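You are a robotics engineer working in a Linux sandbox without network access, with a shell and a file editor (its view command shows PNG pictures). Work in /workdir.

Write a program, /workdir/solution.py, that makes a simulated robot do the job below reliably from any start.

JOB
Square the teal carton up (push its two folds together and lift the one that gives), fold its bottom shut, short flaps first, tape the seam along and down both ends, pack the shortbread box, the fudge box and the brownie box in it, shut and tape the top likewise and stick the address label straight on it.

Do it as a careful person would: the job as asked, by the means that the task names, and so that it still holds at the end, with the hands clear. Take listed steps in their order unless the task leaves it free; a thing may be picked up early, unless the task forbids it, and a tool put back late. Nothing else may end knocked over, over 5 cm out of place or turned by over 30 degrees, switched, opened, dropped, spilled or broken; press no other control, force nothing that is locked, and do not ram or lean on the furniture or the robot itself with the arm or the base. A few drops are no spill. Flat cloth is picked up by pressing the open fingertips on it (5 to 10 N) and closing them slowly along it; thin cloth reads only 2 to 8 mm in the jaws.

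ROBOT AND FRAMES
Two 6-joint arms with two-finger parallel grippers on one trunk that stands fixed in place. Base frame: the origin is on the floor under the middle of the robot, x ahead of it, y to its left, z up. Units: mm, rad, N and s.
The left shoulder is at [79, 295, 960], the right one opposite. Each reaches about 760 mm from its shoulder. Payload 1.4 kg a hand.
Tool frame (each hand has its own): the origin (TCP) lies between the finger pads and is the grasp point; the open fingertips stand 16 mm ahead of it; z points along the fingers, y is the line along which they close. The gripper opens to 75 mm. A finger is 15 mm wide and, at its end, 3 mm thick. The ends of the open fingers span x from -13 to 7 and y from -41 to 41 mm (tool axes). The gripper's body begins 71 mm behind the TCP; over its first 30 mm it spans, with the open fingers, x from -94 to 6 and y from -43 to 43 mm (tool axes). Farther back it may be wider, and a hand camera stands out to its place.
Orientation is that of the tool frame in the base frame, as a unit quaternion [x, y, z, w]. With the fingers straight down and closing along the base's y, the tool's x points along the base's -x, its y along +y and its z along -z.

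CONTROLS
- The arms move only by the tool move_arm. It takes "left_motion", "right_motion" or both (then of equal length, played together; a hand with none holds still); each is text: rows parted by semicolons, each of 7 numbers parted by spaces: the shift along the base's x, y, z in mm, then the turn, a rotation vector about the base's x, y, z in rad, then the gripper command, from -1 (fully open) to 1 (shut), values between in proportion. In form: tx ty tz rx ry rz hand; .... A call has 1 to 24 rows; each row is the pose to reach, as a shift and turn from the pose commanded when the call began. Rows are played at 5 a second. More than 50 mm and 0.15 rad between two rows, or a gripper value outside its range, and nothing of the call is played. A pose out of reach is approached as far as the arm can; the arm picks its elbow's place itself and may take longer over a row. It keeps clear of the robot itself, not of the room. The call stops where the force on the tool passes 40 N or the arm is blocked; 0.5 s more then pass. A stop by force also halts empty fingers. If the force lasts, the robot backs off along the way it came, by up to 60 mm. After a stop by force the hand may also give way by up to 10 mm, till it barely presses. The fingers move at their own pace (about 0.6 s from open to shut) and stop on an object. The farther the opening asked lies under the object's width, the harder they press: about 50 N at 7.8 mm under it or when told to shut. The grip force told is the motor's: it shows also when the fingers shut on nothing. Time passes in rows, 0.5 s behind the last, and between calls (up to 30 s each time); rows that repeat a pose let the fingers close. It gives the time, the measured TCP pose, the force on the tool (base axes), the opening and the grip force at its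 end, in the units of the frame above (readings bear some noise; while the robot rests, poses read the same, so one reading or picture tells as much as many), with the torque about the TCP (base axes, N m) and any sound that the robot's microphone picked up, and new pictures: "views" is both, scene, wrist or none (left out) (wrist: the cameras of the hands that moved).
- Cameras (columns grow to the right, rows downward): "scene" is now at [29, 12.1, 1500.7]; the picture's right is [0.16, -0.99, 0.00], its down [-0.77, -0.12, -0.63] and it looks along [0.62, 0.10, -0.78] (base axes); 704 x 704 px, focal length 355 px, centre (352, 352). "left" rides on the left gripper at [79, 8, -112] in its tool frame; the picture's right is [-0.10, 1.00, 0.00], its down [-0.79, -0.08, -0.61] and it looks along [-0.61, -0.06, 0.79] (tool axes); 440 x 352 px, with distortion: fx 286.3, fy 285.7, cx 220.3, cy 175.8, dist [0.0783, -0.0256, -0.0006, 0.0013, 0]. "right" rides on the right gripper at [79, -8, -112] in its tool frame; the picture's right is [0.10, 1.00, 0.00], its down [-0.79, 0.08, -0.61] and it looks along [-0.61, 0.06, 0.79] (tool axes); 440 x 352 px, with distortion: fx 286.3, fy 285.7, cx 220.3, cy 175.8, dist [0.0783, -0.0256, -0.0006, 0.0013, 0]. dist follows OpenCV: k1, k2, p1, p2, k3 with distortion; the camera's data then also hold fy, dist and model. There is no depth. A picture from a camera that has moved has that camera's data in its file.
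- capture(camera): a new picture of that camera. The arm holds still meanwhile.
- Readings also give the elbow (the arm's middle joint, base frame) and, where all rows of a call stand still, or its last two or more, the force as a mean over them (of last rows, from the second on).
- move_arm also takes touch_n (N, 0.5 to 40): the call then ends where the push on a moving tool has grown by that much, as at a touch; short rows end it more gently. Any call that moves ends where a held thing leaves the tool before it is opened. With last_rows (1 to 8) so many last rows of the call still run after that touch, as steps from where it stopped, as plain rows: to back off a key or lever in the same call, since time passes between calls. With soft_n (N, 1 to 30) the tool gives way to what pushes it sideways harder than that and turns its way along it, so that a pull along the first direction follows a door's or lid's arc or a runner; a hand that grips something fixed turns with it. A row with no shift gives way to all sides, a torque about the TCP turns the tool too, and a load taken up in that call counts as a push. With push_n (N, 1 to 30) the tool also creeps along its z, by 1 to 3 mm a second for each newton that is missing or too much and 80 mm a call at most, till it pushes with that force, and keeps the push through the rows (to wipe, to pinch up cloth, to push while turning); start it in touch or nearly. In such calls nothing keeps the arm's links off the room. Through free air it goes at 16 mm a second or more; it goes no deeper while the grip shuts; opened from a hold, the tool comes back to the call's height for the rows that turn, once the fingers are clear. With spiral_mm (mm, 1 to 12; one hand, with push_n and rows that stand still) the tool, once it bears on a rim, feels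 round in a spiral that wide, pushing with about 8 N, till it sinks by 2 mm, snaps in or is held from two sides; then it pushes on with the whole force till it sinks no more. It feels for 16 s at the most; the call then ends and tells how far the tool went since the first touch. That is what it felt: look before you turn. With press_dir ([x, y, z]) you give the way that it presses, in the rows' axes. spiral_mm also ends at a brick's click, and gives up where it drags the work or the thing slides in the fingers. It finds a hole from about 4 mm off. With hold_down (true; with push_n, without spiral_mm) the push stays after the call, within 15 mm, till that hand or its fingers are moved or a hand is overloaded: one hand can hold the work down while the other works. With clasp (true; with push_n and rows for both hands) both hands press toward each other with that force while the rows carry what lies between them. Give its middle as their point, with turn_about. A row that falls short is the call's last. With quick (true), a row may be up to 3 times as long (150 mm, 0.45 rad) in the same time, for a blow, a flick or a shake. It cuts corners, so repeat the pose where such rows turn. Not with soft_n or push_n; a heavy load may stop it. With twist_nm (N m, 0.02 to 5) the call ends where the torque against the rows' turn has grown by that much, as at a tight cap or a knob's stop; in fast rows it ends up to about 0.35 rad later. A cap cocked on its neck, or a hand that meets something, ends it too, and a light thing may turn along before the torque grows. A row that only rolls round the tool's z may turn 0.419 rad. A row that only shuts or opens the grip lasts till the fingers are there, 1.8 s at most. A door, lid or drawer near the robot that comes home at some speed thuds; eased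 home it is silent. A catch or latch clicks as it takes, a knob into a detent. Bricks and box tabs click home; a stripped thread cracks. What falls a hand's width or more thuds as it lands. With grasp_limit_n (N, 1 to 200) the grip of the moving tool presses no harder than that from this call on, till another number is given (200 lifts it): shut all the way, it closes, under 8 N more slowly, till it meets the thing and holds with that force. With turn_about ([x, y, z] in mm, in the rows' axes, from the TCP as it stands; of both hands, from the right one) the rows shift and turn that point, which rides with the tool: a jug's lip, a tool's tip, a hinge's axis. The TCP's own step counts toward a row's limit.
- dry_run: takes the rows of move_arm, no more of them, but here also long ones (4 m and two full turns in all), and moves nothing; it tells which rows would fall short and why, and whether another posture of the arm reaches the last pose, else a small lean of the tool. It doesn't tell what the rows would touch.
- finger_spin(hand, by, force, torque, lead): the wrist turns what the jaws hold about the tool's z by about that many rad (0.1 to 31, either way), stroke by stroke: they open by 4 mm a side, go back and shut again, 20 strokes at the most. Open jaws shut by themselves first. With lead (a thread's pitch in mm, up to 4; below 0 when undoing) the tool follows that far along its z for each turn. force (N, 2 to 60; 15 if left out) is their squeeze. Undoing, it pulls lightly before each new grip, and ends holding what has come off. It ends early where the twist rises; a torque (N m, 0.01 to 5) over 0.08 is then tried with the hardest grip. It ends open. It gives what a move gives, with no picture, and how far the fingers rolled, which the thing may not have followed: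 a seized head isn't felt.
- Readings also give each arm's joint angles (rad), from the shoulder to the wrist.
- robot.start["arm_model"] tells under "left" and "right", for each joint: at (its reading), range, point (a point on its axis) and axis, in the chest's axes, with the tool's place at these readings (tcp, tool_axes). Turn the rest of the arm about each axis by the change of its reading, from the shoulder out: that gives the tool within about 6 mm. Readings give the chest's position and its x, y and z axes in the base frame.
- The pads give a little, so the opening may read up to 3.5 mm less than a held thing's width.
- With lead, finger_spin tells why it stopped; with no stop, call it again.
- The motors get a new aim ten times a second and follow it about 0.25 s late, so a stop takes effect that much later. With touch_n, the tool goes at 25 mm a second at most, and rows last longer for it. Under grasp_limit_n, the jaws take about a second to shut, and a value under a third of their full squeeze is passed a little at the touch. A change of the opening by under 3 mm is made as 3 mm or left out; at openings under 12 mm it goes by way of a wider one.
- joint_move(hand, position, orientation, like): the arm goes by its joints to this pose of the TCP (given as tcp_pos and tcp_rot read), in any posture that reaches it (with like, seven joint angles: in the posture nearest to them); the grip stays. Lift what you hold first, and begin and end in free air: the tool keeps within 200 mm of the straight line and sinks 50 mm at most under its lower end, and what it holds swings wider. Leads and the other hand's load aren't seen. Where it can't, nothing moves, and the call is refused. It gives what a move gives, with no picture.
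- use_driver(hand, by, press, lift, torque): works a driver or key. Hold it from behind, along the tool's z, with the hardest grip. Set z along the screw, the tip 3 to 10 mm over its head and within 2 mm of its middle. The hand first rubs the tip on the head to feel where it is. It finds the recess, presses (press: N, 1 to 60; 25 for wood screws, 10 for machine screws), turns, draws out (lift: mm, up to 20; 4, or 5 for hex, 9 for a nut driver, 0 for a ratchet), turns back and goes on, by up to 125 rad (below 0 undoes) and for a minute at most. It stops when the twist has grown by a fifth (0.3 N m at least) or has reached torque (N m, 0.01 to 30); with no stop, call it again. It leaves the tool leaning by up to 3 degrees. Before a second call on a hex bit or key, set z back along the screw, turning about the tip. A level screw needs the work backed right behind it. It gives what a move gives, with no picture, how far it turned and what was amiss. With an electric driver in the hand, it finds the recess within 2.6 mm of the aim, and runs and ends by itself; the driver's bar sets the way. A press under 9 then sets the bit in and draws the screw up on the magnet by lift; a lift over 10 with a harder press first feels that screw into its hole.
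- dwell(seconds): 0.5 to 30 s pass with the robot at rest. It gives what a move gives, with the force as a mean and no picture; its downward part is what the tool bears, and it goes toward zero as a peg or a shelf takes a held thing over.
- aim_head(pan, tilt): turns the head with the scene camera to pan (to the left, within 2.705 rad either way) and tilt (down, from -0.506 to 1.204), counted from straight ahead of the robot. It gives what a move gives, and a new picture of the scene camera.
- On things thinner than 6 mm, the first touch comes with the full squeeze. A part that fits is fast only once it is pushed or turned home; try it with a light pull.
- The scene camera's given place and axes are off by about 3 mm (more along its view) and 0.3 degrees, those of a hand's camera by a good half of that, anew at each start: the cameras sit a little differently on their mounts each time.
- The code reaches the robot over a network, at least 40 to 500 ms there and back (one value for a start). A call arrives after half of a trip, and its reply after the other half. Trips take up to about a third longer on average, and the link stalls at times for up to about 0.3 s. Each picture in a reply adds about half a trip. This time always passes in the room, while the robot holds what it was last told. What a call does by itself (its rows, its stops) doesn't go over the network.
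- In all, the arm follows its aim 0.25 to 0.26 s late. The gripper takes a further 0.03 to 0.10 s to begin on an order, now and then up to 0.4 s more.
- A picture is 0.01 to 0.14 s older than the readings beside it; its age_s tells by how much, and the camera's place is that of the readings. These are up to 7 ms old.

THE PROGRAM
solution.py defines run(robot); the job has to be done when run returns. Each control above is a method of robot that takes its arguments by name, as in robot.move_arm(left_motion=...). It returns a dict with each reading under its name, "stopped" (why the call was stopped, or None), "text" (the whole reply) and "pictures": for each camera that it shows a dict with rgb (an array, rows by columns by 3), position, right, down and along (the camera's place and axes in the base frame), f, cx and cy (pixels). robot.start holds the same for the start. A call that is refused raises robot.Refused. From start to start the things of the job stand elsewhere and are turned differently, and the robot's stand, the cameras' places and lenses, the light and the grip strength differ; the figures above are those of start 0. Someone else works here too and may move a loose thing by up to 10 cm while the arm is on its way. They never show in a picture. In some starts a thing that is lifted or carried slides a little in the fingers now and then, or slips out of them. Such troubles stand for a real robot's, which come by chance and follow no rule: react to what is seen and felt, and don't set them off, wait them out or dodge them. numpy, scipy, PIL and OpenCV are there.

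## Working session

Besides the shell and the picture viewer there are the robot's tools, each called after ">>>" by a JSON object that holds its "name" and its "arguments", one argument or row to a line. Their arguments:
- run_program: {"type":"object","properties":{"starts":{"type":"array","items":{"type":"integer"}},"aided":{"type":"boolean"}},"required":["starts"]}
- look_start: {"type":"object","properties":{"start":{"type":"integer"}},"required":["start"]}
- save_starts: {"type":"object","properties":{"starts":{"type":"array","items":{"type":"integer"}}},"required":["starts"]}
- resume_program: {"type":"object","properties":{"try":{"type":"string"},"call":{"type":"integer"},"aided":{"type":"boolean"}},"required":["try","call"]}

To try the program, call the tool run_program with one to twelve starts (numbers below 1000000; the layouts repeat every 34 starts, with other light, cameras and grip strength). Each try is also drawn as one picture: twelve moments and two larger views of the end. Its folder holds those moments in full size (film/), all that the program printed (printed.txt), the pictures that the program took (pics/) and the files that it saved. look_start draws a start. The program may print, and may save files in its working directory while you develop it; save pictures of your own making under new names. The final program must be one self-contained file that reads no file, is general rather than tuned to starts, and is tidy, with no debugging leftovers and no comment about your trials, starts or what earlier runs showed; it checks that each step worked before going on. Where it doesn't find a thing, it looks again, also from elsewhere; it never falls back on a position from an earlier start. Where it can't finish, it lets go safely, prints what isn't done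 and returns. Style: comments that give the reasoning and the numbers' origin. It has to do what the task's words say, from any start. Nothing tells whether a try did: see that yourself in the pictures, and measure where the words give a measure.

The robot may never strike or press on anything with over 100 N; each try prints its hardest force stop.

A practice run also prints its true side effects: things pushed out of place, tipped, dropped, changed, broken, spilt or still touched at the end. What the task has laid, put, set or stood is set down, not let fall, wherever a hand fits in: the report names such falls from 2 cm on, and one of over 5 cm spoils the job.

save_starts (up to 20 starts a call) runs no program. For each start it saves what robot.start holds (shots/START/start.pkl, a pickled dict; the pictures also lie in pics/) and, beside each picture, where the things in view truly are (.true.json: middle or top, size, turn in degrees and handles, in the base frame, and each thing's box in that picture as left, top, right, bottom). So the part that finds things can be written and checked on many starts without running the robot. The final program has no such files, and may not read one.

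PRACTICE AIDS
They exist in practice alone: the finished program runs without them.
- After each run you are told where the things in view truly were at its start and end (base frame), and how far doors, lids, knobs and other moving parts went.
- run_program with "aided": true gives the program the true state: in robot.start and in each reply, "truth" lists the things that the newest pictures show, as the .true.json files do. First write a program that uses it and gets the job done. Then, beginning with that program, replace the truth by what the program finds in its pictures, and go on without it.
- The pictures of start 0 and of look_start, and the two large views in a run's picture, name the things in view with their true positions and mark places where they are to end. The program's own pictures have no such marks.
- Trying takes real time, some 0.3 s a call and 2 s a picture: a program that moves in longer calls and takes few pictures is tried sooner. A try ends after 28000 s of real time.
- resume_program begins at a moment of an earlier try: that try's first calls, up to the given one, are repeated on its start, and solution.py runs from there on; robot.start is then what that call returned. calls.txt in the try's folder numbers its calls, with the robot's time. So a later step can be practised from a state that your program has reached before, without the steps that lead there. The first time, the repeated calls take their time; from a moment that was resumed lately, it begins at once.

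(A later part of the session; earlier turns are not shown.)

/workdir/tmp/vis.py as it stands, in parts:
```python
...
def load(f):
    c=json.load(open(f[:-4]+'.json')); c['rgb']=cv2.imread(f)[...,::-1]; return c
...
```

```bash
cd /workdir; cat v2/c_things.py v2/e_steps.py
```

```text
# ------------------------------------------------------------------ things

LONG, SHORT, CARD, FLAP = 210.0, 150.0, 3.5, 75.0  # the carton's inside, its card and its flaps
RIM = {'long': 50.5, 'short': 47.0}  # the flaps' creases, from the middle of the walls
WALLS = ('front', 'left', 'back', 'right')
BOTTOM, TOP = -1, 1


class Carton:
    """The carton as twelve panels.

    Its own axes are x along the front wall, y toward its top and z toward the back wall; the origin
    is the middle of the front wall's inner face. shear is the angle between front and left wall (near
    zero when flat), flaps[end, wall] how far a flap is folded in. It rests on the table after so many
    quarter turns about x: lying, bottom up, lying on its back wall, upright.
    """

    def __init__(self, x, y, yaw, turns=0, shear=rad(2), flaps=None):
        self.x, self.y, self.yaw, self.turns, self.shear = x, y, yaw, turns, shear
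        self.flaps = dict(flaps or {(end, wall): 0.0 for end in (BOTTOM, TOP) for wall in WALLS})

    def but(self, **changes):
        return Carton(**{**vars(self), **changes})

    @property
    def R(self):
        return spin(2, self.yaw) @ spin(0, -self.turns * np.pi / 2)

    @property
    def origin(self):
        height = (CARD, RIM['long'] + FLAP, CARD + SHORT * np.sin(self.shear), RIM['long'] + CARD / 2)[self.turns]
        return vec(self.x, self.y, TABLE + height)

    @property
    def rise(self):
        """From the front wall to the back wall, in the carton's own axes."""
        return SHORT * vec(np.cos(self.shear), 0, np.sin(self.shear))

    @property
    def middle(self):
        return self.at(*self.rise / 2)

    def at(self, *local):
        return self.origin + self.R @ vec(local)

    def moved_to(self, middle):
        x, y = vec(self.x, self.y) + middle[:2] - self.middle[:2]
        return self.but(x=x, y=y)

    def own_panels(self):
        up = self.rise / SHORT
        side = cross(up, Y)
        walls = {'front': (ZERO, -Z), 'back': (self.rise, Z),
                 'left': (self.rise / 2 - LONG / 2 * X, side), 'right': (self.rise / 2 + LONG / 2 * X, -side)}
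        panels = {}
        for wall, (inner, out) in walls.items():
            width, rim = (LONG, RIM['long']) if wall in ('front', 'back') else (SHORT, RIM['short'])
            middle = inner + out * CARD / 2
            panels[wall] = Block(middle, axes(out, y=Y), (width, 2 * rim, CARD))
            for end in (BOTTOM, TOP):
                c, s = np.cos(self.flaps[end, wall]), np.sin(self.flaps[end, wall])
                along = end * c * Y - s * out
                R = axes(c * out + end * s * Y, y=along)
                panels[end, wall] = Block(middle + end * rim * Y + along * FLAP / 2, R, (width - 4, FLAP, CARD))
        return panels

    def panels(self):
        origin, R = self.origin, self.R
        return {name: b.placed(origin, R) for name, b in self.own_panels().items()}

    def blocks(self):
        return list(self.panels().values())


# ------------------------------------------------------------ squaring up

def flap_hand(c, dip, skew, side):
    """The right hand pointing along the back wall's bottom flap when that is raised by dip.

    Its camera is on the right, unless the carton is turned so far left that the wrist can't roll there.
    """
    along = c.R @ vec(0, np.cos(dip), -np.sin(dip))
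    return axes(along * np.cos(skew) - c.R[:, 0] * np.sin(skew), x=c.R[:, 0] * side)


def lower_finger(p, R, width, force=ZERO):
    """The key that puts the tip of the lower finger at p."""
    return Key(p + R[:, 1] * np.sign(R[2, 1]) * width / 2, R, width, force)


PRY_X = -75.0  # along the back wall's flap, from its middle: here the front wall's flap lies flat beneath it, 5 mm lower
GRIP_X, GRIP_REACH = -10.0, 25.0


def crease(c, x=GRIP_X):
    return c.at(*(c.rise + (x, -RIM['long'], CARD / 2)))


def raised(c, dip):
    """Unit vectors out along the back wall's bottom flap, and off its outer face."""
    return c.R @ vec(0, -np.cos(dip), np.sin(dip)), c.R @ vec(0, np.sin(dip), np.cos(dip))


def flap_edge(c, angle, x=PRY_X):
    out, off = raised(c, angle)
    return crease(c, x) + FLAP * out - CARD / 2 * off


def flap_key(c, dip, skew, side, x=GRIP_X, reach=GRIP_REACH, width=0.0):
    return Key(crease(c, x) + reach * raised(c, dip)[0], flap_hand(c, dip, skew, side), width)


def pick_flap_keys(c, v, side):
    """The left hand holds the flat carton down; the right wedges the upper flap's edge up, bends it and takes it."""
    turn, dip, lift, skew, x, y = v
    z = heading(turn, dip)
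    hold = Key(c.at(x, y, CARD), axes(z, y=cross(Z, z)), 75)
    R = flap_hand(c, lift, 0, side)
    right = [lower_finger(flap_edge(c, 0) + 12 * c.R[:, 1] + 60 * Z, R, PRY_WIDTH)]
    for angle, over in ((0, 6), (rad(27), 20)):
        right.append(lower_finger(flap_edge(c, angle) + over * R[:, 2], R, PRY_WIDTH, 6 * raised(c, lift)[1]))
    right += [flap_key(c, angle, 0, side, PRY_X, 55).but(torque=-LONG_NM * c.R[:, 0]) for angle in (lift, rad(60))]
    right += [flap_key(c, lift, 0, side, PRY_X, 55, 40), flap_key(c, lift, skew, side, reach=50, width=40), flap_key(c, lift, skew, side, width=16)]
    return {'left': [hold.but(60 * Z)] + [hold.but(force=-HOLD_N * Z - 2 * c.R[:, 1])] * 7, 'right': right}


HOLD_N = 16.0
PRY_WIDTH = 36.0
LONG_NM = 0.4


def swing_stages(c, v):
    """The carton as the left fold is pushed toward the right one and that rises."""
    return [c.but(x=c.x + shift[0], y=c.y + shift[1], shear=shear) for shear in rad(np.arange(4, 105, 10))
            for shift in [c.R @ vec(v[5], v[6], 0) * np.clip(shear / rad(80) - 0.3, 0, 1)]]


def swing_keys(c, v, side):
    turn, dip0, dip1, lift, skew = v[:5]
    left, right = [], []
    for now in swing_stages(c, v):
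        wall = c.R @ now.rise / SHORT
        push = (5 - 1.1 * now.shear) * cross(c.R[:, 1], wall)
        z = heading(turn, dip0 + (dip1 - dip0) * min(1, now.shear / rad(80)))
        left.append(Key(now.at(-LONG / 2, -20, 0) + 28 * wall - 5 * unit(push), axes(z, x=cross(z, Z)), 0, push))
        key = flap_key(now, lift, skew, side)
        right.append(key.but(force=-push, torque=cross(left[-1].p - key.p, -push) / 1000))
    return {'left': left, 'right': right}


def overbend_stages(c):
    return [c.but(shear=s) for s in np.linspace(c.shear, rad(135), 4)]


def overbend_keys(c, lift, skew, side):
    keys = []
    for now in overbend_stages(c):
        key, force = flap_key(now, lift, skew, side), -5 * Z - c.R[:, 0] * (now.shear < rad(125))
        keys.append(key.but(force=force, torque=cross(now.at(-70, -RIM['long'], 0) - key.p, force) / 1000))
    return keys


def with_flap(c, dip):
    return c.but(flaps={**c.flaps, (BOTTOM, 'back'): -dip})


def plan_square(c, things):
    side = 1 if inverse('right', crease(c), flap_hand(c, rad(55), 0, 1))[1] > 0.15 else -1
    pick, m1 = best(lambda v: np.r_[rate(pick_flap_keys(c, v, side), things, table=False), 45 - v[5] / 3, 25 + v[4] / 4, 90 - 85 * v[2]],
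                    [*rad([-65, 70, 45, 0]), 20, 10], [*rad([-110, 55, 35, -30]), -30, -20], [*rad([-20, 85, 55, 30]), 80, 45])

    def margins(v):
        v[4] = pick[3]
        stages = swing_stages(c, v)
        keys = {h: k[::2] for h, k in swing_keys(c, v, side).items()}
        bent = overbend_stages(stages[-1])
        walls = np.vstack([s.panels()[name].corners() for s in bent[1::2] for name in ('left', (TOP, 'left'), (BOTTOM, 'left'))])
        return np.r_[rate(keys, things, lambda i: [stages[2 * i].panels()[n] for n in ('left', (BOTTOM, 'left'), (BOTTOM, 'front'))], 35),
                     rate({'right': overbend_keys(stages[-1], *v[3:5], side)[1::2]}, things),
                     min(b.distance(walls).min() for b in things), v[5] - 25, 50 - abs(v[6]) / 2]
    swing, m2 = best(margins, [*rad([-70, 70, 42, 35, 0]), 70, 0], [*rad([-100, 45, 30, 25, -35]), 0, 0], [*rad([-35, 85, 70, 50, 35]), 100, 40])
    return pick, swing, side, m1, m2


# ------------------------------------------------------------- standing up

def hanging(c, key):
    """Corners of a carton held by its flap, in the tool's axes."""
    return (np.vstack([b.corners() for b in c.blocks()]) - key.p) @ key.R


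def stand_keys(c, key, to, dip, skew, side):
    """Half a turn of the wrist swings the carton from lying to hanging by its flap, with that end up."""
    flap = with_flap(to, 0.7 * dip).panels()[BOTTOM, 'back']
    along = -flap.R[:, 1]
    R = axes(along * np.cos(skew) - to.R[:, 0] * np.sin(skew), x=to.R[:, 0] * side)
    end = Key(flap.at(0, GRIP_REACH - FLAP / 2, 0) + GRIP_X * to.R[:, 0], R)
    corners = np.vstack([hanging(with_flap(c, dip), key), hanging(with_flap(c, dip - rad(25)), key)])
    q0, q1 = solve('right', [key, end])[0]
    keys = [key.but(25 * Z)]
    for part in np.linspace(0, 1, 9):
        R = forward('right', q0 + (q1 - q0) * part)[1]
        p = key.p + (end.p - key.p) * part
        p[2] = TABLE + 20 - (corners @ R[2]).min()
        keys.append(Key(p, R, 0, Z))
    return keys + [end.but(force=-2 * Z)], corners


# ---------------------------------------------------------------- rolling

def roll_stages(c, to):
    """Middle and axes of the carton through a quarter turn, lifted just enough for its corners."""
    own = np.vstack([b.corners() for b in c.own_panels().values()]) - c.rise / 2
    stages = []
    for part, lift in zip((0, 0, 0.2, 0.4, 0.6, 0.8, 1, 1), (0, 15, 18, 18, 18, 18, 15, 0)):
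        R = spin(2, c.yaw + (to.yaw - c.yaw) * part) @ spin(0, -(c.turns + part) * np.pi / 2)
        middle = c.middle + (to.middle - c.middle) * part
        if lift:
            middle[2] = max(middle[2], TABLE - (own @ R[2]).min()) + lift
        stages.append((part, middle, R))
    return stages


CLASP = 6.0  # N; the carton weighs 1 N


def roll_keys(c, stages, v):
    """Each hand bears on a short wall with both fingertips, leaning the way its camera stands out."""
    paths = {}
    for hand, (start, lean0, lean1) in zip(HANDS, (v[:3], v[3:6])):
        tail = spin(0, c.turns * np.pi / 2) @ vec(0, -np.cos(start), np.sin(start))
        spot = spin(0, c.turns * np.pi / 2) @ vec(-SIDE[hand] * (LONG / 2 + CARD), v[6], v[7])
        keys = []
        for part, middle, R in stages:
            inward, lean = SIDE[hand] * R[:, 0], lean0 + (lean1 - lean0) * part
            T = axes(inward * np.cos(lean) - R @ tail * np.sin(lean), x=R @ tail)
            keys.append(Key(middle + R @ spot - 6 * T[:, 0], T, 48, CLASP * inward))
        ends = [[k.but(-gap * unit(k.force), force=ZERO) for gap in (22, 0)] for k in (keys[0], keys[-1])]
        paths[hand] = ends[0] + keys + ends[1][::-1]
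    return paths


def plan_roll(c, to, things, rounds=250):
    stages = roll_stages(c, to)
    own = [b.placed(-c.rise / 2, np.eye(3)) for name, b in c.own_panels().items() if 'left' in name or 'right' in name]
    some = [0, 2, 5, 7, 8, 11]
    work = [[b.placed(*stages[min(max(i - 2, 0), 7)][1:]) for b in own] for i in some]

    def margins(v):
        keys = {h: [k[i] for i in some] for h, k in roll_keys(c, stages, v).items()}
        return rate(keys, things, work.__getitem__, 30)
    reach = (15, 30) if c.turns != 1 else (30, 15)
    v, margin = best(margins, [*rad([10, 50, 45] * 2), 0, 10], [*rad([-25, 25, 25] * 2), -reach[0], -reach[1]],
                     [*rad([40, 60, 60] * 2), *reach], rounds)
    return roll_keys(c, stages, v), margin, v


# ---------------------------------------------------------------- folding

def upper_end(c):
    return BOTTOM if c.turns == 1 else TOP


def long_walls(c):
    """Of a standing carton, the wall toward the robot and the one away from it."""
    return ('front', 'back') if c.turns == 1 else ('back', 'front')


def folded(c, walls, angle):
    return c.but(flaps={**c.flaps, **{(upper_end(c), wall): angle for wall in walls}})


def on_flap(c, wall, angle, reach, aside):
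    """A point on the outer face of an upper flap that is folded by angle, and the face's normal."""
    flap = folded(c, [wall], angle).panels()[upper_end(c), wall]
    across = c.R[:, 0] if wall in ('front', 'back') else cross(Z, c.R[:, 0])
    return flap.at(0, reach - FLAP / 2, CARD / 2) + aside * across, flap.R[:, 2]


SHORT_ANGLES = rad([5, 30, 48, 66, 84, 102, 120, 135])
LONG_ANGLES = rad([-30, 0, 22, 45, 68, 90])


def grip_key(c, name, angle, reach, aside, skew, side):
    """The fingers on both faces of a flap that is folded by angle, pointing at its crease."""
    flap = c.but(flaps={**c.flaps, name: angle}).panels()[name]
    across, along = flap.R[:, 0], flap.R[:, 1]
    R = axes(across * np.sin(skew) - along * np.cos(skew), x=across * side)
    return Key(flap.at(aside, reach - FLAP / 2, 0), R)


def bend_keys(c, wall, v, side):
    """A flap is bent by turning the hand that grips it: that puts no sideways force on the light carton."""
    aside, skew, end = v
    name = upper_end(c), wall
    keys = [grip_key(c, name, angle, 52, aside, skew, side) for angle in np.linspace(c.flaps[name], end, 4)]
    hinge = unit(cross(*[c.but(flaps={**c.flaps, name: a}).panels()[name].R[:, 1] for a in (0, 1)]))
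    rest = grip_key(c, name, 0.6 * end, 52, aside, skew, side)
    return ([keys[0].but(-55 * keys[0].R[:, 2], width=36), keys[0].but(width=36), keys[0]]
            + [k.but(force=-2.5 * Z, torque=SHORT_NM * hinge) for k in keys[1:]]
            + [rest, rest.but(width=36), rest.but(-55 * rest.R[:, 2], width=36)])


def plan_bend(c, wall, things, rounds=80):
    others = [b for name, b in c.panels().items() if name != (upper_end(c), wall)]
    plans = []
    for hand in HANDS:
        for side in (1, -1):
            def margins(v):
                keys = bend_keys(c, wall, v, side)
                return np.r_[rate({hand: [keys[i] for i in (0, 1, 4, 5)]}, things + others), (v[2] - rad(35)) * 80]
            v, margin = best(margins, [0, 0, rad(55)], [-30, -0.8, rad(42)], [30, 0.8, rad(60)], rounds)
            plans.append((merit(margin), hand, bend_keys(c, wall, v, side), margin, v))
    return max(plans, key=lambda plan: plan[0])[1:]


def short_keys(c, v):
    """Both short flaps are pushed in at once, so that the light carton stays where it is."""
    paths = {}
    for hand, (dip0, dip1, lean0, lean1, aside) in zip(HANDS, (v[1:6], v[6:11])):
        inward, away = SIDE[hand] * c.R[:, 0], cross(Z, c.R[:, 0])
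        paths[hand] = []
        for angle in SHORT_ANGLES:
            part = max(0, (angle - SHORT_ANGLES[1]) / (SHORT_ANGLES[-1] - SHORT_ANGLES[1]))
            p, normal = on_flap(c, hand, angle, v[0], aside)
            R = axes(heading(azimuth(inward), dip0 + (dip1 - dip0) * part) + away * (lean0 + (lean1 - lean0) * part), x=-inward)
            edge = 7 * np.clip(R[:, 0] @ normal * 3, -1, 1)
            paths[hand].append(Key(p + edge * R[:, 0], R, 0, -SHORT_NM * 1000 / v[0] * min(1, 3 * part) * normal))
    return paths


SHORT_NM = 0.2


def plan_short(c, things, rounds=250):
    some = [1, 3, 5, 6, 7]
    work = [folded(c, HANDS, SHORT_ANGLES[i]).blocks() for i in some]
    sides = [[b for name, b in c.panels().items() if name in ((upper_end(c), 'front'), (upper_end(c), 'back'))]] * 5

    def margins(v):
        keys = {h: [k[i] for i in some] for h, k in short_keys(c, v).items()}
        return np.r_[rate(keys, things, sides.__getitem__, 0), v[0] - 15]
    one = (rad(55), rad(70), 0.2, 0.2, 0), (rad(40), rad(64), -0.1, -0.1, -5), (rad(75), rad(85), 0.8, 0.6, 5)
    v, margin = best(margins, [45, *one[0] * 2], [35, *one[1] * 2], [55, *one[2] * 2], rounds)
    return short_keys(c, v), margin, v


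def long_keys(c, v):
    """The right hand pushes the near flap over and the left draws the far one, a hand's width apart."""
    paths = {}
    for hand, wall, (turn, dip, roll, aside) in zip(HANDS, long_walls(c)[::-1], (v[:4], v[4:8])):
        z = heading(turn, dip)
        R = axes(z, y=cross(Z, z)) @ spin(2, roll)
        paths[hand] = []
        for angle in LONG_ANGLES:
            p, normal = on_flap(c, wall, angle, 52, aside)
            edge = 7 * np.clip(R[:, 0] @ normal * 3, -1, 1) * R[:, 0] + 3 * (R[:, 1] @ normal) * R[:, 1]
            paths[hand].append(Key(p + edge, R, 0, -0.3 * 1000 / 52 * np.clip(angle / rad(20), 0, 1) * normal))
    return paths


def plan_long(c, things, rounds=250):
    some = [1, 3, 5]
    work = [folded(c, long_walls(c), LONG_ANGLES[i]).blocks() for i in some]

    def margins(v):
        paths = long_keys(c, v)
        keys = {h: [k[i] for i in some] for h, k in paths.items()}
        outside = rate({h: k[:1] for h, k in paths.items()}, [], lambda i: c.blocks(), 0)
        return np.r_[rate(keys, things, work.__getitem__, 45), outside, 70 - (v[7] - v[3]) / 2]
    ahead = azimuth(c.R[:, 0]) + np.pi / 2
    v, margin = best(margins, [ahead - rad(95), rad(45), 0, -35, ahead + rad(20), rad(40), 0, 35],
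                     [ahead - rad(130), rad(35), -1.7, -50, ahead - rad(30), rad(30), -1.7, 0],
                     [ahead - rad(60), rad(75), 1.7, 0, ahead + rad(80), rad(65), 1.7, 60], rounds)
    return long_keys(c, v), margin, v
```

```bash
cd /workdir; cat v2/x_dev.py v2/y1.py v2/r1.py v2/r3.py; cat src/gun.py
```

```text
import pickle
np.set_printoptions(precision=2,suppress=True,linewidth=170)
I=lambda v: ','.join('%d'%round(x) for x in np.ravel(v))
OFFS={24:{'left':[1.1,0.3,0.5,0,-1.7,-3.8],'right':[-0.2,-0.6,-0.2,1.6,-0.1,-1.6]}}
MARK=None
class Count:
    def __init__(s,r,n=0): s.r=r; s.n=n; s.start=r.start; s.Refused=r.Refused
    def __getattr__(s,k):
        def f(**kw): s.n+=1; return getattr(s.r,k)(**kw)
        return f
CLS={'Key':Key,'Block':Block,'Carton':Carton}
def pack(o):
    if isinstance(o,dict): return {k:pack(v) for k,v in o.items()}
    if isinstance(o,list): return [pack(v) for v in o]
    if type(o).__name__ in CLS: return ('@',type(o).__name__,vars(o))
    return o
def unpack(o):
    if isinstance(o,dict): return {k:unpack(v) for k,v in o.items()}
    if isinstance(o,list): return [unpack(v) for v in o]
    if isinstance(o,tuple) and len(o)==3 and isinstance(o[0],str) and o[0]=='@': x=object.__new__(CLS[o[1]]); x.__dict__.update(o[2]); return x
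    return o
def mark(arms,name,**ctx):
    st={k:v for k,v in vars(arms).items() if k not in('robot','reading')}
    pickle.dump((arms.robot.n,pack(st),{k:v for k,v in arms.reading.items() if k.startswith(('left_','right_'))},pack(ctx)),open('mark_%s.pkl'%name,'wb')); print('MARK',name,arms.robot.n)
def begin(robot,off=24):
    if MARK is None:
        arms=Arms(Count(robot))
        if off:
            arms.zero={h:rad(OFFS[off][h]) for h in HANDS}
            for h in HANDS: arms.restart(h,75)
        return arms,{}
    n,st,last,ctx=pickle.loads(MARK); r=Count(robot,n); r.start={**last,**robot.start}
    arms=Arms(r); arms.__dict__.update(unpack(st)); return arms,unpack(ctx)
def truth(r): return {t['name']:t for t in r.get('truth',[])}
def show(arms,tag,hs=HANDS):
    o=str(tag)
    for h in hs:
        p,R=arms.pose(h); o+=' %s e%s f%s'%(h[0].upper(),I(p-arms.goal[h].p),','.join('%.1f'%v for v in arms.push(h)))
    print(o,end=' ')
def report(arms,tag='',cam='scene',err=True):
    if err: show(arms,tag)
    r=arms.note(arms.robot.capture(camera=cam)); T=truth(r); out=[]
    for n,t in T.items():
        if n.startswith('teal carton '):
            if 'now' in t and abs(t['now'])>1.5 and n not in('teal carton back wall','teal carton right wall'): out.append('%s=%d'%(''.join(w[0] for w in n.split()[2:]),t['now']))
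        elif n=='teal carton' or ('tape' in n and 'gun' not in n): out.append('|%s %s y%d t%s'%(n[12:],I(t['centre']),t['yaw'],t.get('tilt')))
    print('#',' '.join(sorted(out)))
    return T
OPP={'front':'back','back':'front','left':'right','right':'left'}
def true_carton(T,c0):
    out=[]
    for swap in (0,1):
        c=c0.but(); P={}; name=lambda w: OPP[w] if swap else w
        for n,t in T.items():
            w=n.split()
            if not n.startswith('teal carton') or 'centre' not in t: continue
            if n.endswith('flap'): k=(TOP if w[3]=='top' else BOTTOM),name(w[2]); c.flaps[k]=rad(t['now']); P[k]=t['centre']
            elif n.endswith('wall'): c.shear=rad(180-t['now'] if w[2]=='back' else t['now']); P[name(w[2])]=t['centre']
            elif n=='teal carton': P[name('front')]=t['centre']
        def res(v):
            B=c.but(x=v[0],y=v[1],yaw=v[2]).panels()
            return np.r_[np.ravel([B[k].middle[:2]-p[:2] for k,p in P.items()]),0.01*(v[0]-c0.x),0.01*(v[1]-c0.y),3*(v[2]-c0.yaw)]
        r=least_squares(res,[c.x,c.y,c.yaw]); out.append((r.cost+50*abs(r.x[2]-c0.yaw),c.but(x=r.x[0],y=r.x[1],yaw=r.x[2])))
    return min(out,key=lambda o:o[0])[1]
def tell(c): print('carton',I(c.middle),'yaw %.0f shear %.0f'%(np.degrees(c.yaw),np.degrees(c.shear)),I(np.degrees(list(c.flaps.values()))))
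def true_things(T):
    B={}
    for n,t in T.items():
        if 'size' in t and 'centre' in t and not n.startswith('teal') and n!='address label':
            R=spin(2,rad(t['yaw'])); c=vec(t['centre'])
            if n=='red tape gun': B['roll']=Block(c+R@vec(28,12,0),R,(110,110,58)); B['handle']=Block(c+R@vec(-94,-17,0),R,(120,22,32)); B['nose']=Block(c+R@vec(110,-30,0),R,(90,60,58))
            else: B[n]=Block(c,R,t['size'])
    return B
def bye(arms):
    arms.robot.aim_head(pan=0,tilt=-0.5)
def run(robot):
    arms,ctx=begin(robot)
    try: main(arms,ctx)
    except Trouble as e:
        import traceback; print('TROUBLE',e,[f.lineno for f in traceback.extract_tb(e.__traceback__)])
    bye(arms)
DOWNWARD=axes(-Z,y=Y)
def park(arms,blocks,hs=HANDS):
    travel(arms,blocks,**{h:Key(vec(330,SIDE[h]*400,990),spin(1,-0.4)@DOWNWARD,75) for h in hs})
def square(arms,c,things,station,bend=138):
    pick,swing,side,m1,m2=plan_square(c,things); print('square',I(np.degrees(pick[:4])),I(pick[4:]),I(m1),I(m2),I(np.degrees(swing[:5])),I(swing[5:]))
    K=pick_flap_keys(c,pick,side)
    travel(arms,things+c.blocks(),**{h:k[0] for h,k in K.items()})
    hold=K['left'][1]; R=K['right'][0].R; ahead=c.R[:,1]; edge=flap_edge(c,0); lift=pick[2]
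    low=lambda p,F=ZERO: lower_finger(p,R,PRY_WIDTH,F); tip=lambda: arms.pose('right')[0]-(low(ZERO).p)
    top=edge+12*ahead+CARD*Z
    arms.move(step=20,left=hold.but(10*Z,force=ZERO),right=low(top+12*Z)); arms.move(step=6,left=hold,right=[low(top),low(top-3*Z,-1.5*Z)])
    dz=(tip()-top)[2]; print('dz %.1f'%dz,end=' '); start=edge-12*ahead; start[2]=TABLE+3.5+dz
    arms.move(step=10,right=[low(top+(dz+8)*Z),low(start+16*Z),low(start)]); miss=(tip()-start)[2]; show(arms,'hover',['right'])
    arms.move(step=5,right=low(start+20*ahead-miss*Z)); show(arms,'touch',['right']); p=tip(); print(I(p-edge))
    shift=((p-edge)@ahead)*ahead+dz*Z; normal=raised(c,lift)[1]
    arms.move(step=5,right=[low(p,2*ahead),low(p+3*Z,2.5*ahead+1*Z)])
    angles=rad(np.arange(0,60,0.5)); reach=vec([flap_edge(c,a)@normal for a in angles])
    for i in range(10):
        p=tip()-shift; a=np.interp(p@normal,reach,angles); N=arms.push('right')@normal
        print('[%.0f %.0f %.1f]'%(np.degrees(a),(p-flap_edge(c,a))@R[:,2],N),end=' ')
        if a>rad(27): break
        arms.move(right=[low(shift+flap_edge(c,a)+(6+26*a)*R[:,2],max(N+2,3.5)*normal)]*2)
    report(arms,'pried'); shift=shift-2*Z; Q=[k.but(shift) for k in K['right']]; k=arms.goal['right']
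    arms.move(step=6,right=[lower_finger(shift+flap_edge(c,a)+20*R[:,2],R,w,5*normal) for w in (PRY_WIDTH,18,4)]+[Q[3]]*4,options=dict(grasp_limit_n=45)); print(arms.opening('right'),end=' '); report(arms,'edge grip')
    if not 1<arms.opening('right')<6.5: raise Trouble('no flap')
    arms.move(step=10,right=Q[4]); report(arms,'bent'); arms.wait(3)
    arms.move(step=12,right=[Q[5].but(width=0),Q[5].but(width=0),Q[5],Q[5]]); report(arms,'let go')
    arms.move(step=12,right=Q[6:]+[Q[7].but(width=0)]*5); print(arms.opening('right'),end=' '); report(arms,'grip')
    if not 1<arms.opening('right')<6.5: raise Trouble('no flap')
    mark(arms,'grip',c=c,things=things,swing=swing,side=side)
    return swing_up(arms,c,things,station,swing,side)
def swing_up(arms,c,things,station,swing,side):
    S=swing_keys(c,swing,side); hold=arms.goal['left'].but(force=ZERO); first=S['left'][0].but(force=ZERO)
    arms.move(left=[hold,hold.but(40*Z)],right=S['right'][0].but(force=ZERO,torque=ZERO),step=12)
    arms.move(left=[first.but(40*Z),first.but(10*Z)]); arms.move(left=[first,first.but(force=-4*Z)],step=8); report(arms,'set')
    arms.move(step=10,**{h:k[:6] for h,k in S.items()}); report(arms,'half')
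    arms.move(step=10,**{h:k[6:] for h,k in S.items()}); report(arms,'up')
    now=swing_stages(c,swing)[-1]; B=overbend_keys(now,*swing[3:5],side); left=arms.goal['left'].but(force=ZERO)
    arms.move(right=B[0],left=left,step=10); arms.move(left=[left.but(-45*left.R[:,2]+10*Z),left.but(-130*left.R[:,2]+60*Z)]); report(arms,'alone')
    travel(arms,things+now.blocks(),left=Key(vec(330,400,990),spin(1,-0.4)@DOWNWARD,0))
    arms.move(right=B[1:],step=10); report(arms,'bent'); arms.wait(8)
    back=now; mid=back.but(shear=rad(90))
    hold=lambda s,dip:flap_key(s,dip,swing[4],side)
    arms.move(right=[hold(mid,swing[3])],step=10); T=report(arms,'square')
    mark(arms,'held',c=mid,things=things,swing=swing,side=side)
    return stand(arms,mid,things,station,swing,side)
def stand(arms,c,things,station,swing,side):
    to=c.but(turns=1,yaw=station[2]+np.pi).moved_to(vec(station)); key=flap_key(c,swing[3],swing[4],side)
    keys,corners=stand_keys(c,key,to,swing[3],swing[4],side); print(I(100*solve('right',keys)[2]),I([k.p[2] for k in keys]))
    arms.move(right=keys[:-1],step=25); report(arms,'over')
    arms.move(right=keys[-1],step=8); report(arms,'down')
    k=arms.goal['right'].but(force=ZERO); arms.move(right=[k,k.but(width=30),k.but(width=50),k.but(-90*k.R[:,2],width=50)],step=15)
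    return to.but(yaw=station[2]).moved_to(vec(station))
def roll(arms,c,to,things):
    K,m,v=plan_roll(c,to,things); print('roll',I(m),I(np.degrees(v[:6])),I(v[6:]))
    travel(arms,things+c.blocks(),**{h:k[0] for h,k in K.items()})
    arms.move(step=8,**{h:k[1:3] for h,k in K.items()}); report(arms,'clasp')
    arms.move(step=15,**{h:k[3:7] for h,k in K.items()}); report(arms,'mid')
    arms.move(step=15,**{h:k[7:9] for h,k in K.items()}); arms.move(step=6,**{h:k[9:10] for h,k in K.items()}); report(arms,'down')
    arms.move(step=8,**{h:k[10:] for h,k in K.items()})
    return to
def fold_short(arms,c,things):
    K,m,v=plan_short(c,things); print('short',I(m),v)
    travel(arms,things+c.blocks(),**{h:k[0] for h,k in K.items()})
    for i in range(1,len(K['left']),2):
        arms.move(step=10,**{h:k[i:i+2] for h,k in K.items()}); report(arms,'s%d'%np.degrees(SHORT_ANGLES[i:i+2][-1]))
    arms.wait(8); report(arms,'dwelt')
    arms.move(step=20,**{h:[a.but(force=ZERO) for a in k[-2:2:-1]]+[k[3].but(60*Z,force=ZERO)] for h,k in K.items()}); report(arms,'off')
def bend(arms,c,wall,things):
    h,K,m,v=plan_bend(c,wall,things); print('bend',wall,h,I(m),v)
    travel(arms,things+c.blocks(),**{h:K[0]}); arms.move(step=15,**{h:K[1:3]+K[2:3]*4}); print(arms.opening(h),end=' ')
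    arms.move(step=12,**{h:K[3:6]}); report(arms,'bent'); arms.wait(4)
    arms.move(step=15,**{h:[K[6],K[7],K[7],K[8]]}); c=folded(c,[wall],0.6*v[2]); park(arms,things+c.blocks(),[h]); c=true_carton(report(arms,'off'),c)
    return c
def main(arms,ctx):
    robot=arms.robot; T=truth(robot.start); c=true_carton(T,Carton(0,0,-1.57))
    park(arms,[]); T=report(arms); B=true_things(T); things=list(B.values())
    c=square(arms,c,things,(470,-110,rad(-75))); park(arms,things+c.blocks()); T=report(arms,'stood'); print({k:v for k,v in T.items() if k=='teal carton'})
    mark(arms,'stood',c=c,B=B)
def main(arms,ctx):
    things=ctx['things']; c=ctx['c']
    for w in HANDS: c=bend(arms,c,w,things)
    tell(c); mark(arms,'bent',c=c,things=things)
    fold_short(arms,c,things); park(arms,things+c.blocks()); c=true_carton(report(arms,'short'),c); tell(c)
    mark(arms,'short',c=c,things=things)
D=np.radians
O3=A(0,0,0)
def grip_of(lam,flip,u=52):
    z=A(np.sin(lam),0,-np.cos(lam)); R=frame(z,x=X*(1 if flip else -1))
    return A(u-235,29,-17)-16*z,R
GP,GT=grip_of(D(10),True)
GCOM=A(110-235,12+29,0)
def gunframe(s,psi):
    u=s*np.cos(psi)-Z*np.sin(psi); w=np.cross(Z,s)
    return np.column_stack([u,np.cross(w,u),w])
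def hold(c,G,F=O3,load=5.):
    p=c+G@GP; R=G@GT; t=p+16*R[:,2]
    return (p,R,1,np.r_[load*Z+F,(np.cross(c+G@GCOM-t,load*Z)+np.cross(c-t,F))/1000])
def roller(b):
    p,R=b.pose('right'); G=R@GT.T; return p-G@GP,G
def pick_gun(b):
    R0=Rz(D(5))@DOWN
    b.play({'right':b.arc('right',A(300,-480,960),R0,g=-0.3)})
    t=truth(b.r.capture(camera='scene'))['red tape gun']; G=Rz(D(t['yaw'])); c=A(t['handles'][0])+G@A(235,-29,0)
    P,T=grip_of(0,False,40); p,R=c+G@P+3*Z,G@T
    b.go('right',p+70*Z,R); b.go('right',p,R,step=15); b.jaw('right',1)
    m=c+G@GCOM
    b.play({'right':[(m+Rz(a)@(p-m),Rz(a)@R,1) for a in D(np.arange(4,61,4))]}); b.jaw('right',-0.3); b.by('right',[0,0,110])
    c=m+Rz(D(60))@(c-m); G=Rz(D(60))@G; t=truth(b.r.capture(camera='scene')).get('red tape gun'); print(t,c)
    if t and t['yaw']>40: G=Rz(D(t['yaw'])); c=A(t['handles'][0])+G@A(235,-29,0)
    p,R=hold(c,G)[:2]; print('q',ik('right',p,R))
    b.play({'right':b.arc("right",p+80*Z,R)}); b.go('right',p,R,step=15); b.jaw('right',1)
    b.play({'right':[hold(c+d*Z,G,O3,5*min(1,d/10+.5)) for d in (0,5,10,20,35,50,70,100)]})
    return c,G
def gun_to(b,c,G,F=O3,step=20,turn=0.09,**kw):
    p,R=b.goal['right']; G0=R@GT.T; c0=p-G0@GP; w=vr(G@G0.T)
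    n=int(max(1,np.ceil(np.linalg.norm(c-c0)/step),np.ceil(np.linalg.norm(w)/turn)))
    return b.play({'right':[hold(c0+(c-c0)*i/n,rv(w*i/n)@G0,F) for i in range(1,n+1)]},**kw)
def gun_arc(b,c,G):
    path=[(p-R@GT.T@GP,R@GT.T) for p,R,g in b.arc('right',*hold(c,G)[:2])]; print('lowest roller',min(a[0][2] for a in path))
    b.play({'right':[hold(*a) for a in path]})
def gshow(b,tag,look=True):
    c,G=roller(b); p,R=b.goal['right']; G0=R@GT.T
    o='%s roller %s err %s %s F %s w%.0f'%(tag,I(c),I(c-(p-G0@GP)),I(np.degrees(vr(G@G0.T))),I(b.last['right_force']),b.last['right_grip_width'])
    if look:
        r=b.note(b.r.capture(camera='scene')); T=truth(r); t=T.get('red tape gun')
        if t and 'handles' in t: o+=' | handle %s ctr %s'%(I(G.T@(A(t['handles'][0])-c)+A(235,-29,0)),I(G.T@(A(t['centre'])-c)+A(235,-29,0)))
        print(o); tapes(r)
    else: print(o)
def tapes(r):
    for t in r.get('truth',[]):
        if ('tape' in t['name'] or 'strip' in t['name']) and t['name']!='red tape gun': print('   ',{k:v for k,v in t.items() if k not in('box','foot_top_z')})
```

>>> {"name": "resume_program", "arguments": {
  "try": "043_start24",
  "call": 53,
  "aided": true
}}

```text
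start 24: the program ran to its end; ended at 189 s after 32 calls; force stops 0; side effects: none; picture: runs/044_start24/film.png
truly, at the start (base frame, mm): teal carton middle [475.0, -55.0, 742.0], turned -90.0 degrees; shortbread box middle [335.0, 226.0, 759.0], turned 105.0 degrees; teal carton inside top [430.0, -55.0, 818.0], turned -90.0 degrees; fudge box middle [483.0, 241.0, 756.0], turned 157.0 degrees; brownie box middle [641.0, -105.0, 758.0], turned -86.0 degrees; address label middle [593.0, 195.0, 815.0], turned -90.0 degrees; teal carton back bottom flap middle [386.0, -205.0, 751.0], turned to 0.0 degrees (shut 90.0, open 0.0); teal carton front bottom flap middle [386.0, -55.0, 742.0], turned to 0.0 degrees (shut 90.0, open 0.0); teal carton left bottom flap middle [390.0, -25.0, 748.0], turned to 0.0 degrees (shut 90.0, open 0.0); teal carton back wall middle [475.0, -205.0, 751.0], turned to 178.0 degrees (shut 90.0, open 0.0); swirl lollipop middle [448.0, 408.0, 779.0], turned -90.0 degrees; peppermint stick middle [401.0, 408.0, 772.0], turned 0.0 degrees; teal carton left wall middle [475.0, -25.0, 748.0], turned to 2.0 degrees (shut 90.0, open 0.0); teal carton back top flap middle [564.0, -205.0, 751.0], turned to 0.0 degrees (shut 90.0, open 0.0); green-dotted tree biscuit middle [555.0, 386.0, 783.0], turned 0.0 degrees; label feeder middle [631.0, 195.0, 777.0], turned -90.0 degrees
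truly, at the end (base frame, mm): teal carton middle [539.0, -78.0, 866.0], turned 95.0 degrees; shortbread box middle [335.0, 226.0, 759.0], turned 105.0 degrees; fudge box middle [483.0, 241.0, 756.0], turned 157.0 degrees; brownie box middle [643.0, -105.0, 758.0], turned -89.0 degrees; address label middle [593.0, 195.0, 815.0], turned -90.0 degrees; swirl lollipop middle [448.0, 408.0, 779.0], turned -90.0 degrees; peppermint stick middle [401.0, 408.0, 772.0], turned 0.0 degrees; swirl lollipop middle [448.0, 468.0, 779.0], turned -90.0 degrees; teal carton left wall middle [471.0, -189.0, 866.0], turned to 88.2 degrees (shut 90.0, open 0.0); teal carton left bottom flap middle [469.0, -151.0, 912.0], turned to 92.3 degrees (shut 90.0, open 0.0); red tape gun middle [504.0, -428.0, 769.0], turned 5.0 degrees; biscuit holder middle [510.0, 408.0, 755.0], turned -90.0 degrees; gingerbread roof middle [555.0, 430.0, 792.0], turned 0.0 degrees; gingerbread roof middle [555.0, 474.0, 792.0], turned 0.0 degrees; green-dotted tree biscuit middle [555.0, 386.0, 783.0], turned 0.0 degrees; red-dotted tree biscuit middle [555.0, 342.0, 779.0], turned 0.0 degrees
truly, parts that move: teal carton back bottom flap turns from 90 (shut) to 0 (open) degrees: 0 at the start, -42.1 to 0 on the way, -31.7 at the end; teal carton front bottom flap turns from 90 (shut) to 0 (open) degrees: 0 at the start, 0 to 0.1 on the way, 0.1 at the end; teal carton left bottom flap turns from 90 (shut) to 0 (open) degrees: 0 at the start, -0.3 to 153.2 on the way, 92.3 at the end; teal carton back wall turns from 90 (shut) to 0 (open) degrees: 178 at the start, 77.6 to 178 on the way, 91.8 at the end; teal carton left wall turns from 90 (shut) to 0 (open) degrees: 2 at the start, 2 to 102.4 on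 the way, 88.2 at the end; teal carton back top flap turns from 90 (shut) to 0 (open) degrees: 0 at the start, -5.4 to 0.6 on the way, 0.1 at the end; teal carton right bottom flap turns from 90 (shut) to 0 (open) degrees: -0.1 at the start, -0.2 to 136 on the way, 81.6 at the end; teal carton left top flap turns from 90 (shut) to 0 (open) degrees: 0.1 at the start, 0.1 to 0.1 on the way, 0.1 at the end
bend left right 36,21,220,107,19 [21.59 -0.56  0.85]
2.6 bent L e-2,1,2 f1.0,-0.0,-1.8 R e-2,2,3 f-0.5,-0.9,-1.2 # bbf=-31 lw=88 rbf=48 | 538,-86,866 y95 t90
off L e-3,0,2 f1.1,-0.0,-1.8 R e1,-2,2 f0.7,0.1,-2.2 # bbf=-31 lw=88 | 539,-87,866 y94 t90
bend right right 35,23,221,115,18 [-27.79   0.53   0.84]
2.6 bent L e-3,1,2 f1.1,-0.1,-1.8 R e-2,-3,1 f0.4,0.3,-1.7 # bbf=-31 lbf=48 lw=88 rbf=25 | 538,-84,866 y94 t90
off L e-3,1,2 f1.1,-0.1,-1.8 R e2,-1,1 f-0.1,0.1,-0.5 # bbf=-31 lbf=25 lw=88 | 538,-83,866 y94 t90
carton 461,-86,866 yaw -86 shear 88 -32,29,0,26,0,0,0,0
MARK bent 69
short 57,99,157,49,84,43,107,157,43,95,25,23 [38.07  0.72  1.12  0.08  0.06 -5.    0.74  1.12  0.42  0.02 -2.93]
s48 L e-2,6,-4 f0.8,-3.3,-2.8 R e2,-8,-1 f-0.1,3.6,-2.1 # bbf=-31 lbf=40 lw=88 rbf=44 | 539,-79,866 y95 t90
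s84 L e2,14,0 f0.6,-3.9,-7.3 R e8,-19,7 f0.7,5.6,-9.3 # bbf=-31 btf=-2 lbf=59 lw=88 rbf=71 | 543,-78,866 y95 t90
s119 L e3,5,1 f-0.5,1.7,-5.0 R e10,-15,21 f0.8,2.1,-12.7 # bbf=-31 btf=-4 lbf=93 lw=88 rbf=112 | 545,-78,866 y95 t90
s135 L e-2,6,-5 f-0.0,2.9,-3.2 R e-5,-4,-10 f0.1,-3.7,-0.4 # bbf=-31 ftf=2 lbf=150 lw=88 rbf=135 | 539,-78,866 y95 t90
dwelt L e-2,6,-4 f0.1,2.8,-3.4 R e-5,-6,-9 f-0.0,-3.4,-0.3 # bbf=-31 lbf=153 lw=88 rbf=136 | 539,-78,866 y95 t90
off L e0,1,-3 f-0.1,0.0,-0.0 R e-2,0,-1 f-0.1,-0.2,0.6 # bbf=-31 ftf=1 lbf=92 lw=88 rbf=81 | 539,-78,866 y95 t90
short L e-1,-1,-1 f-0.1,-0.1,0.8 R e0,0,0 f0.2,-0.1,-0.3 # bbf=-31 lbf=92 lw=88 | 539,-78,866 y95 t90
carton 462,-82,866 yaw -85 shear 88 -32,29,0,92,0,0,0,0
MARK short 84
```

View /workdir/runs/044_start24/film.png

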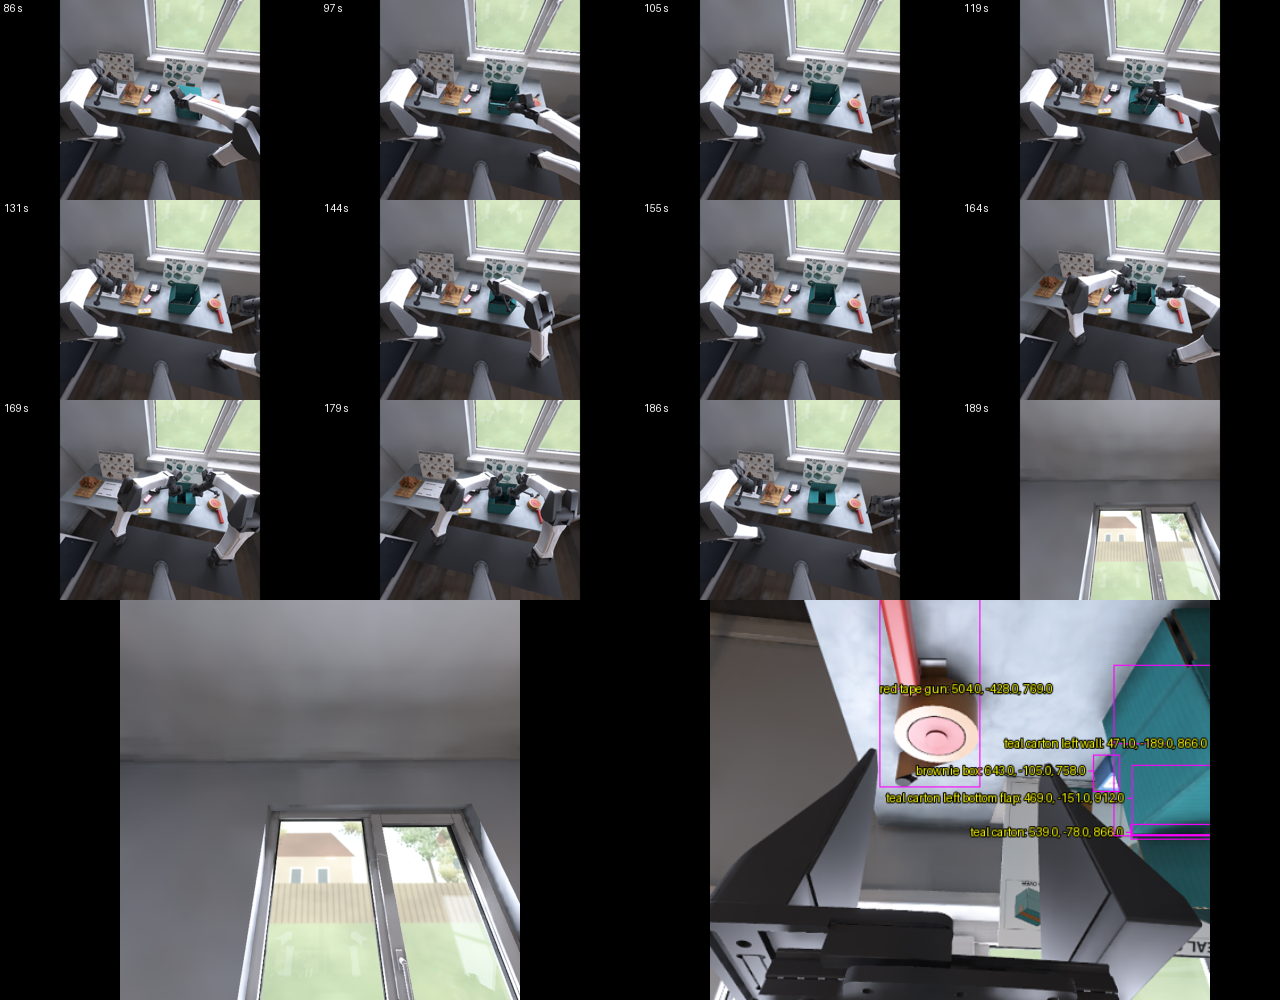

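```bash
cd /workdir; ls runs/044_start24 runs/044_start24/film | head -50; cat tmp/lib2.py tmp/fake2.py; python3 - <<'E'
import json
d=json.load(open('shots/24/pics/000_scene.true.json')) if __import__('os').path.exists('shots/24/pics/000_scene.true.json') else None
print(type(d))
if d:
    for t in (d if isinstance(d,list) else d.get('things',d)):
        if any(k in str(t.get('name')) for k in ('gun','label','tape')): print(t)
E
```

```text
runs/044_start24:
calls.txt
film
film.png
mark_bent.pkl
mark_short.pkl
pics
printed.txt
solution.py

runs/044_start24/film:
00_86s.png
01_97s.png
02_105s.png
03_119s.png
04_131s.png
05_144s.png
06_155s.png
07_164s.png
08_169s.png
09_179s.png
10_186s.png
11_189s.png
import pickle,numpy as np,glob,time
np.set_printoptions(precision=2,suppress=True,linewidth=170)
exec(''.join(open(f).read() for f in sorted(glob.glob('/workdir/v2/[a-h]_*.py'))))
LAY=pickle.load(open('/workdir/tmp/layouts.pkl','rb'))
I=lambda v: ','.join('%d'%round(x) for x in np.ravel(v))
def layout(n):
    T=LAY[n]; t=T.get('teal carton')
    if t: c=np.array(t['centre'][:2]); yaw=t['yaw']
    else:
        k=[k for k in T if k.startswith('teal carton') and 'axis' in T[k] and 'flap' in k and ('front' in k or 'back' in k or 'left' in k)]
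        t=T[k[0]]; ax=np.array(t['axis'][:2]); ax=ax if ax[1]<0 else -ax; yaw=np.degrees(np.arctan2(ax[1],ax[0])); a=ax/np.linalg.norm(ax); U=np.array([-a[1],a[0]])
        c=np.array(t['centre'][:2])-a*{'front':0,'back':150,'left':-30}[k[0].split()[2]]-U*(1 if 'top' in k[0] else -1)*(85 if 'left' in k[0] else 89)
    C=Carton(*c,rad(yaw)); B={}
    for k in('shortbread box','fudge box','brownie box'): t=T[k]; B[k]=Block(t['centre'],spin(2,rad(t['yaw'])),t['size'])
    t=T['address label']; R=spin(2,rad(t['yaw'])); B['feeder']=Block(vec(*t['centre'][:2],777)+R@vec(0,38,0),R,(120,118,75))
    g=T.get('red tape gun',{'centre':list(C.at(373,29,0)[:2])+[769],'yaw':yaw+95}); R=spin(2,rad(g['yaw'])); c=vec(g['centre'])
    B['roll']=Block(c+R@vec(28,12,0),R,(110,110,58)); B['handle']=Block(c+R@vec(-94,-17,0),R,(120,22,32)); B['nose']=Block(c+R@vec(110,-30,0),R,(90,60,58))
    B['leaflet']=Block((max(C.x+314,B['brownie box'].middle[0]+110),C.y-25,873),np.eye(3),(60,400,266))
    return C,B
import sys,pickle,numpy as np,os
os.chdir('/workdir/tmp'); G={}; exec(compile(open('../solution.py').read(),'../solution.py','exec'),G); globals().update({k:G[k] for k in('vec','from_vector','inverse','SIDE','Rotation')})
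class Fake:
    class Refused(Exception): pass
    def __init__(s,n):
        s.start=pickle.load(open(f'../shots/{n}/start.pkl','rb')); s.T=list(pickle.load(open('layouts.pkl','rb'))[n].values()); s.start['truth']=s.T; s.t=0
        s.P={h:(vec(s.start[h+'_tcp_pos']),Rotation.from_quat(s.start[h+'_tcp_rot']).as_matrix(),-1) for h in SIDE}
        s.T=[t for t in s.T if not t['name'].startswith('teal')]
        if not any('gun' in t['name'] for t in s.T): s.T.append({'name':'red tape gun','centre':[504,-428,769],'size':[307,125,58],'yaw':5,'tilt':0,'handles':[[412,-453,769]]})
    def rep(s):
        r={'stopped':None,'text':'','truth':s.T,'pictures':s.start['pictures']}
        for h,(p,R,g) in s.P.items():
            q,_=inverse(h,p+16*R[:,2],R); k=SIDE[h]
            r.update({h+'_tcp_pos':p,h+'_tcp_rot':Rotation.from_matrix(R).as_quat(),h+'_force':[0,0,0],h+'_ft_torque':[0,0,0],h+'_grip_width':max(3.2,37.5*(1-g)),h+'_joint angles':[-k*q[0],q[1],0,q[2],q[3],k*q[4]+np.pi/2,-k*q[5]]})
        return r
    def move_arm(s,**kw):
        for h in SIDE:
            if h+'_motion' in kw:
                rows=kw[h+'_motion'].split(';'); v=vec([float(x) for x in rows[-1].split()]); p,R,g=s.P[h]; s.P[h]=(p+v[:3],from_vector(v[3:6])@R,v[6])
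        s.t+=0.8+len(rows)/5
        return s.rep()
    def __getattr__(s,k): return lambda **kw:s.rep()
G['show']=lambda *a,**k: None; G['report']=lambda b,tag='',*a,**k: (print('.',tag,end=' '),G['truth'](b.robot.capture()))[1]
f=Fake(int(sys.argv[1]) if len(sys.argv)>1 else 24)
if G['MARK']:
    st=G['unpack'](pickle.loads(G['MARK'])[1]); f.P={h:st['commanded'][h]+(1-st['goal'][h].width/37.5,) for h in SIDE}; f.start.update(f.rep())
import time; t=time.time(); G['run'](f); print('\nsim %.0f s, cpu %.0f s'%(f.t,time.time()-t))
<class 'dict'>
{'name': 'address label', 'centre': [593.0, 195.0, 815.0], 'size': [56.0, 90.0, 0.0], 'yaw': -90.0, 'tilt': 0, 'foot_top_z': [814.0, 816.0], 'box': [319, 297, 344, 322]}
{'name': 'label feeder', 'centre': [631.0, 195.0, 777.0], 'size': [120.0, 118.0, 75.0], 'yaw': -90.0, 'tilt': 0, 'foot_top_z': [740.0, 815.0], 'box': [317, 284, 357, 330]}
```

```bash
cd /workdir; ls runs | tr '\n' ' '; for d in runs/0[12]*; do if grep -qs "roller" $d/printed.txt; then echo; echo $d $(ls $d/pics | wc -l); fi; done; cat tmp/vis.py tmp/sheet.py
```

```text
002_start1 004_start19 005_start19 006_start6 007_start6 008_start6 009_start14 009_start24 009_start9 010_start24 011_start24 012_start24 013_start24 014_start24 015_start24 016_start24 017_start24 018_start24 019_start24 020_start24 021_start24 022_start24 023_start24 024_start24 025_start24 026_start24 027_start24 028_start24 029_start24 030_start24 031_start24 032_start24 033_start24 034_start24 035_start24 036_start24 037_start24 038_start24 039_start24 040_start24 041_start24 042_start24 043_start24 044_start24 
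runs/017_start24 40

runs/028_start24 26
import json,cv2,numpy as np
def load(f):
    c=json.load(open(f[:-4]+'.json')); c['rgb']=cv2.imread(f)[...,::-1]; return c
def proj(c,P):
    P=np.asarray(P,float); d=P-np.array(c['position']); z=d@np.array(c['along'])
    x=d@np.array(c['right'])/z; y=d@np.array(c['down'])/z
    if 'dist' in c:
        k1,k2,p1,p2,k3=c['dist']; r=x*x+y*y; s=1+k1*r+k2*r*r
        x,y=x*s+2*p1*x*y+p2*(r+2*x*x),y*s+p1*(r+2*y*y)+2*p2*x*y
    return np.stack([c['cx']+c['f']*x,c['cy']+c.get('fy',c['f'])*y],-1)
def rect(c,O,U,V,ur,vr_,s=3,grid=20,gamma=1.0):
    u=np.arange(ur[0],ur[1],1/s); v=np.arange(vr_[0],vr_[1],1/s)
    P=np.array(O)+u[None,:,None]*np.array(U)+v[:,None,None]*np.array(V)
    q=proj(c,P).astype('float32')-0.5
    im=cv2.remap(np.ascontiguousarray(c['rgb'][...,::-1]),q[...,0],q[...,1],cv2.INTER_CUBIC)
    im=(255*(im/255.)**gamma).astype('uint8')
    if grid:
        o=im.copy()
        for a in range(int(np.ceil(ur[0]/grid))*grid,ur[1],grid):
            cv2.line(o,(int((a-ur[0])*s),0),(int((a-ur[0])*s),9999),(0,255,0),1); cv2.putText(im,str(a),(int((a-ur[0])*s)+2,12),0,0.4,(0,255,255),1)
        for a in range(int(np.ceil(vr_[0]/grid))*grid,vr_[1],grid):
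            cv2.line(o,(0,int((a-vr_[0])*s)),(9999,int((a-vr_[0])*s)),(0,255,0),1); cv2.putText(im,str(a),(2,int((a-vr_[0])*s)-2),0,0.4,(0,255,255),1)
        im=cv2.addWeighted(im,0.75,o,0.25,0)
    return im
import sys,cv2,numpy as np
out=sys.argv[1]; cols=int(sys.argv[2]); sc=float(sys.argv[3]); ims=[]
for f in sys.argv[4:]:
    im=cv2.imread(f); im=cv2.resize(im,None,fx=sc,fy=sc,interpolation=cv2.INTER_CUBIC if sc>1 else cv2.INTER_AREA)
    cv2.putText(im,f.split('/')[-1][:-4],(4,16),0,0.55,(0,255,255),2); ims.append(im)
H=max(i.shape[0] for i in ims);W=max(i.shape[1] for i in ims)
ims=[cv2.copyMakeBorder(i,0,H-i.shape[0],0,W-i.shape[1],0) for i in ims]
while len(ims)%cols: ims.append(ims[0]*0)
cv2.imwrite(out,np.vstack([np.hstack(ims[i:i+cols]) for i in range(0,len(ims),cols)]))
```

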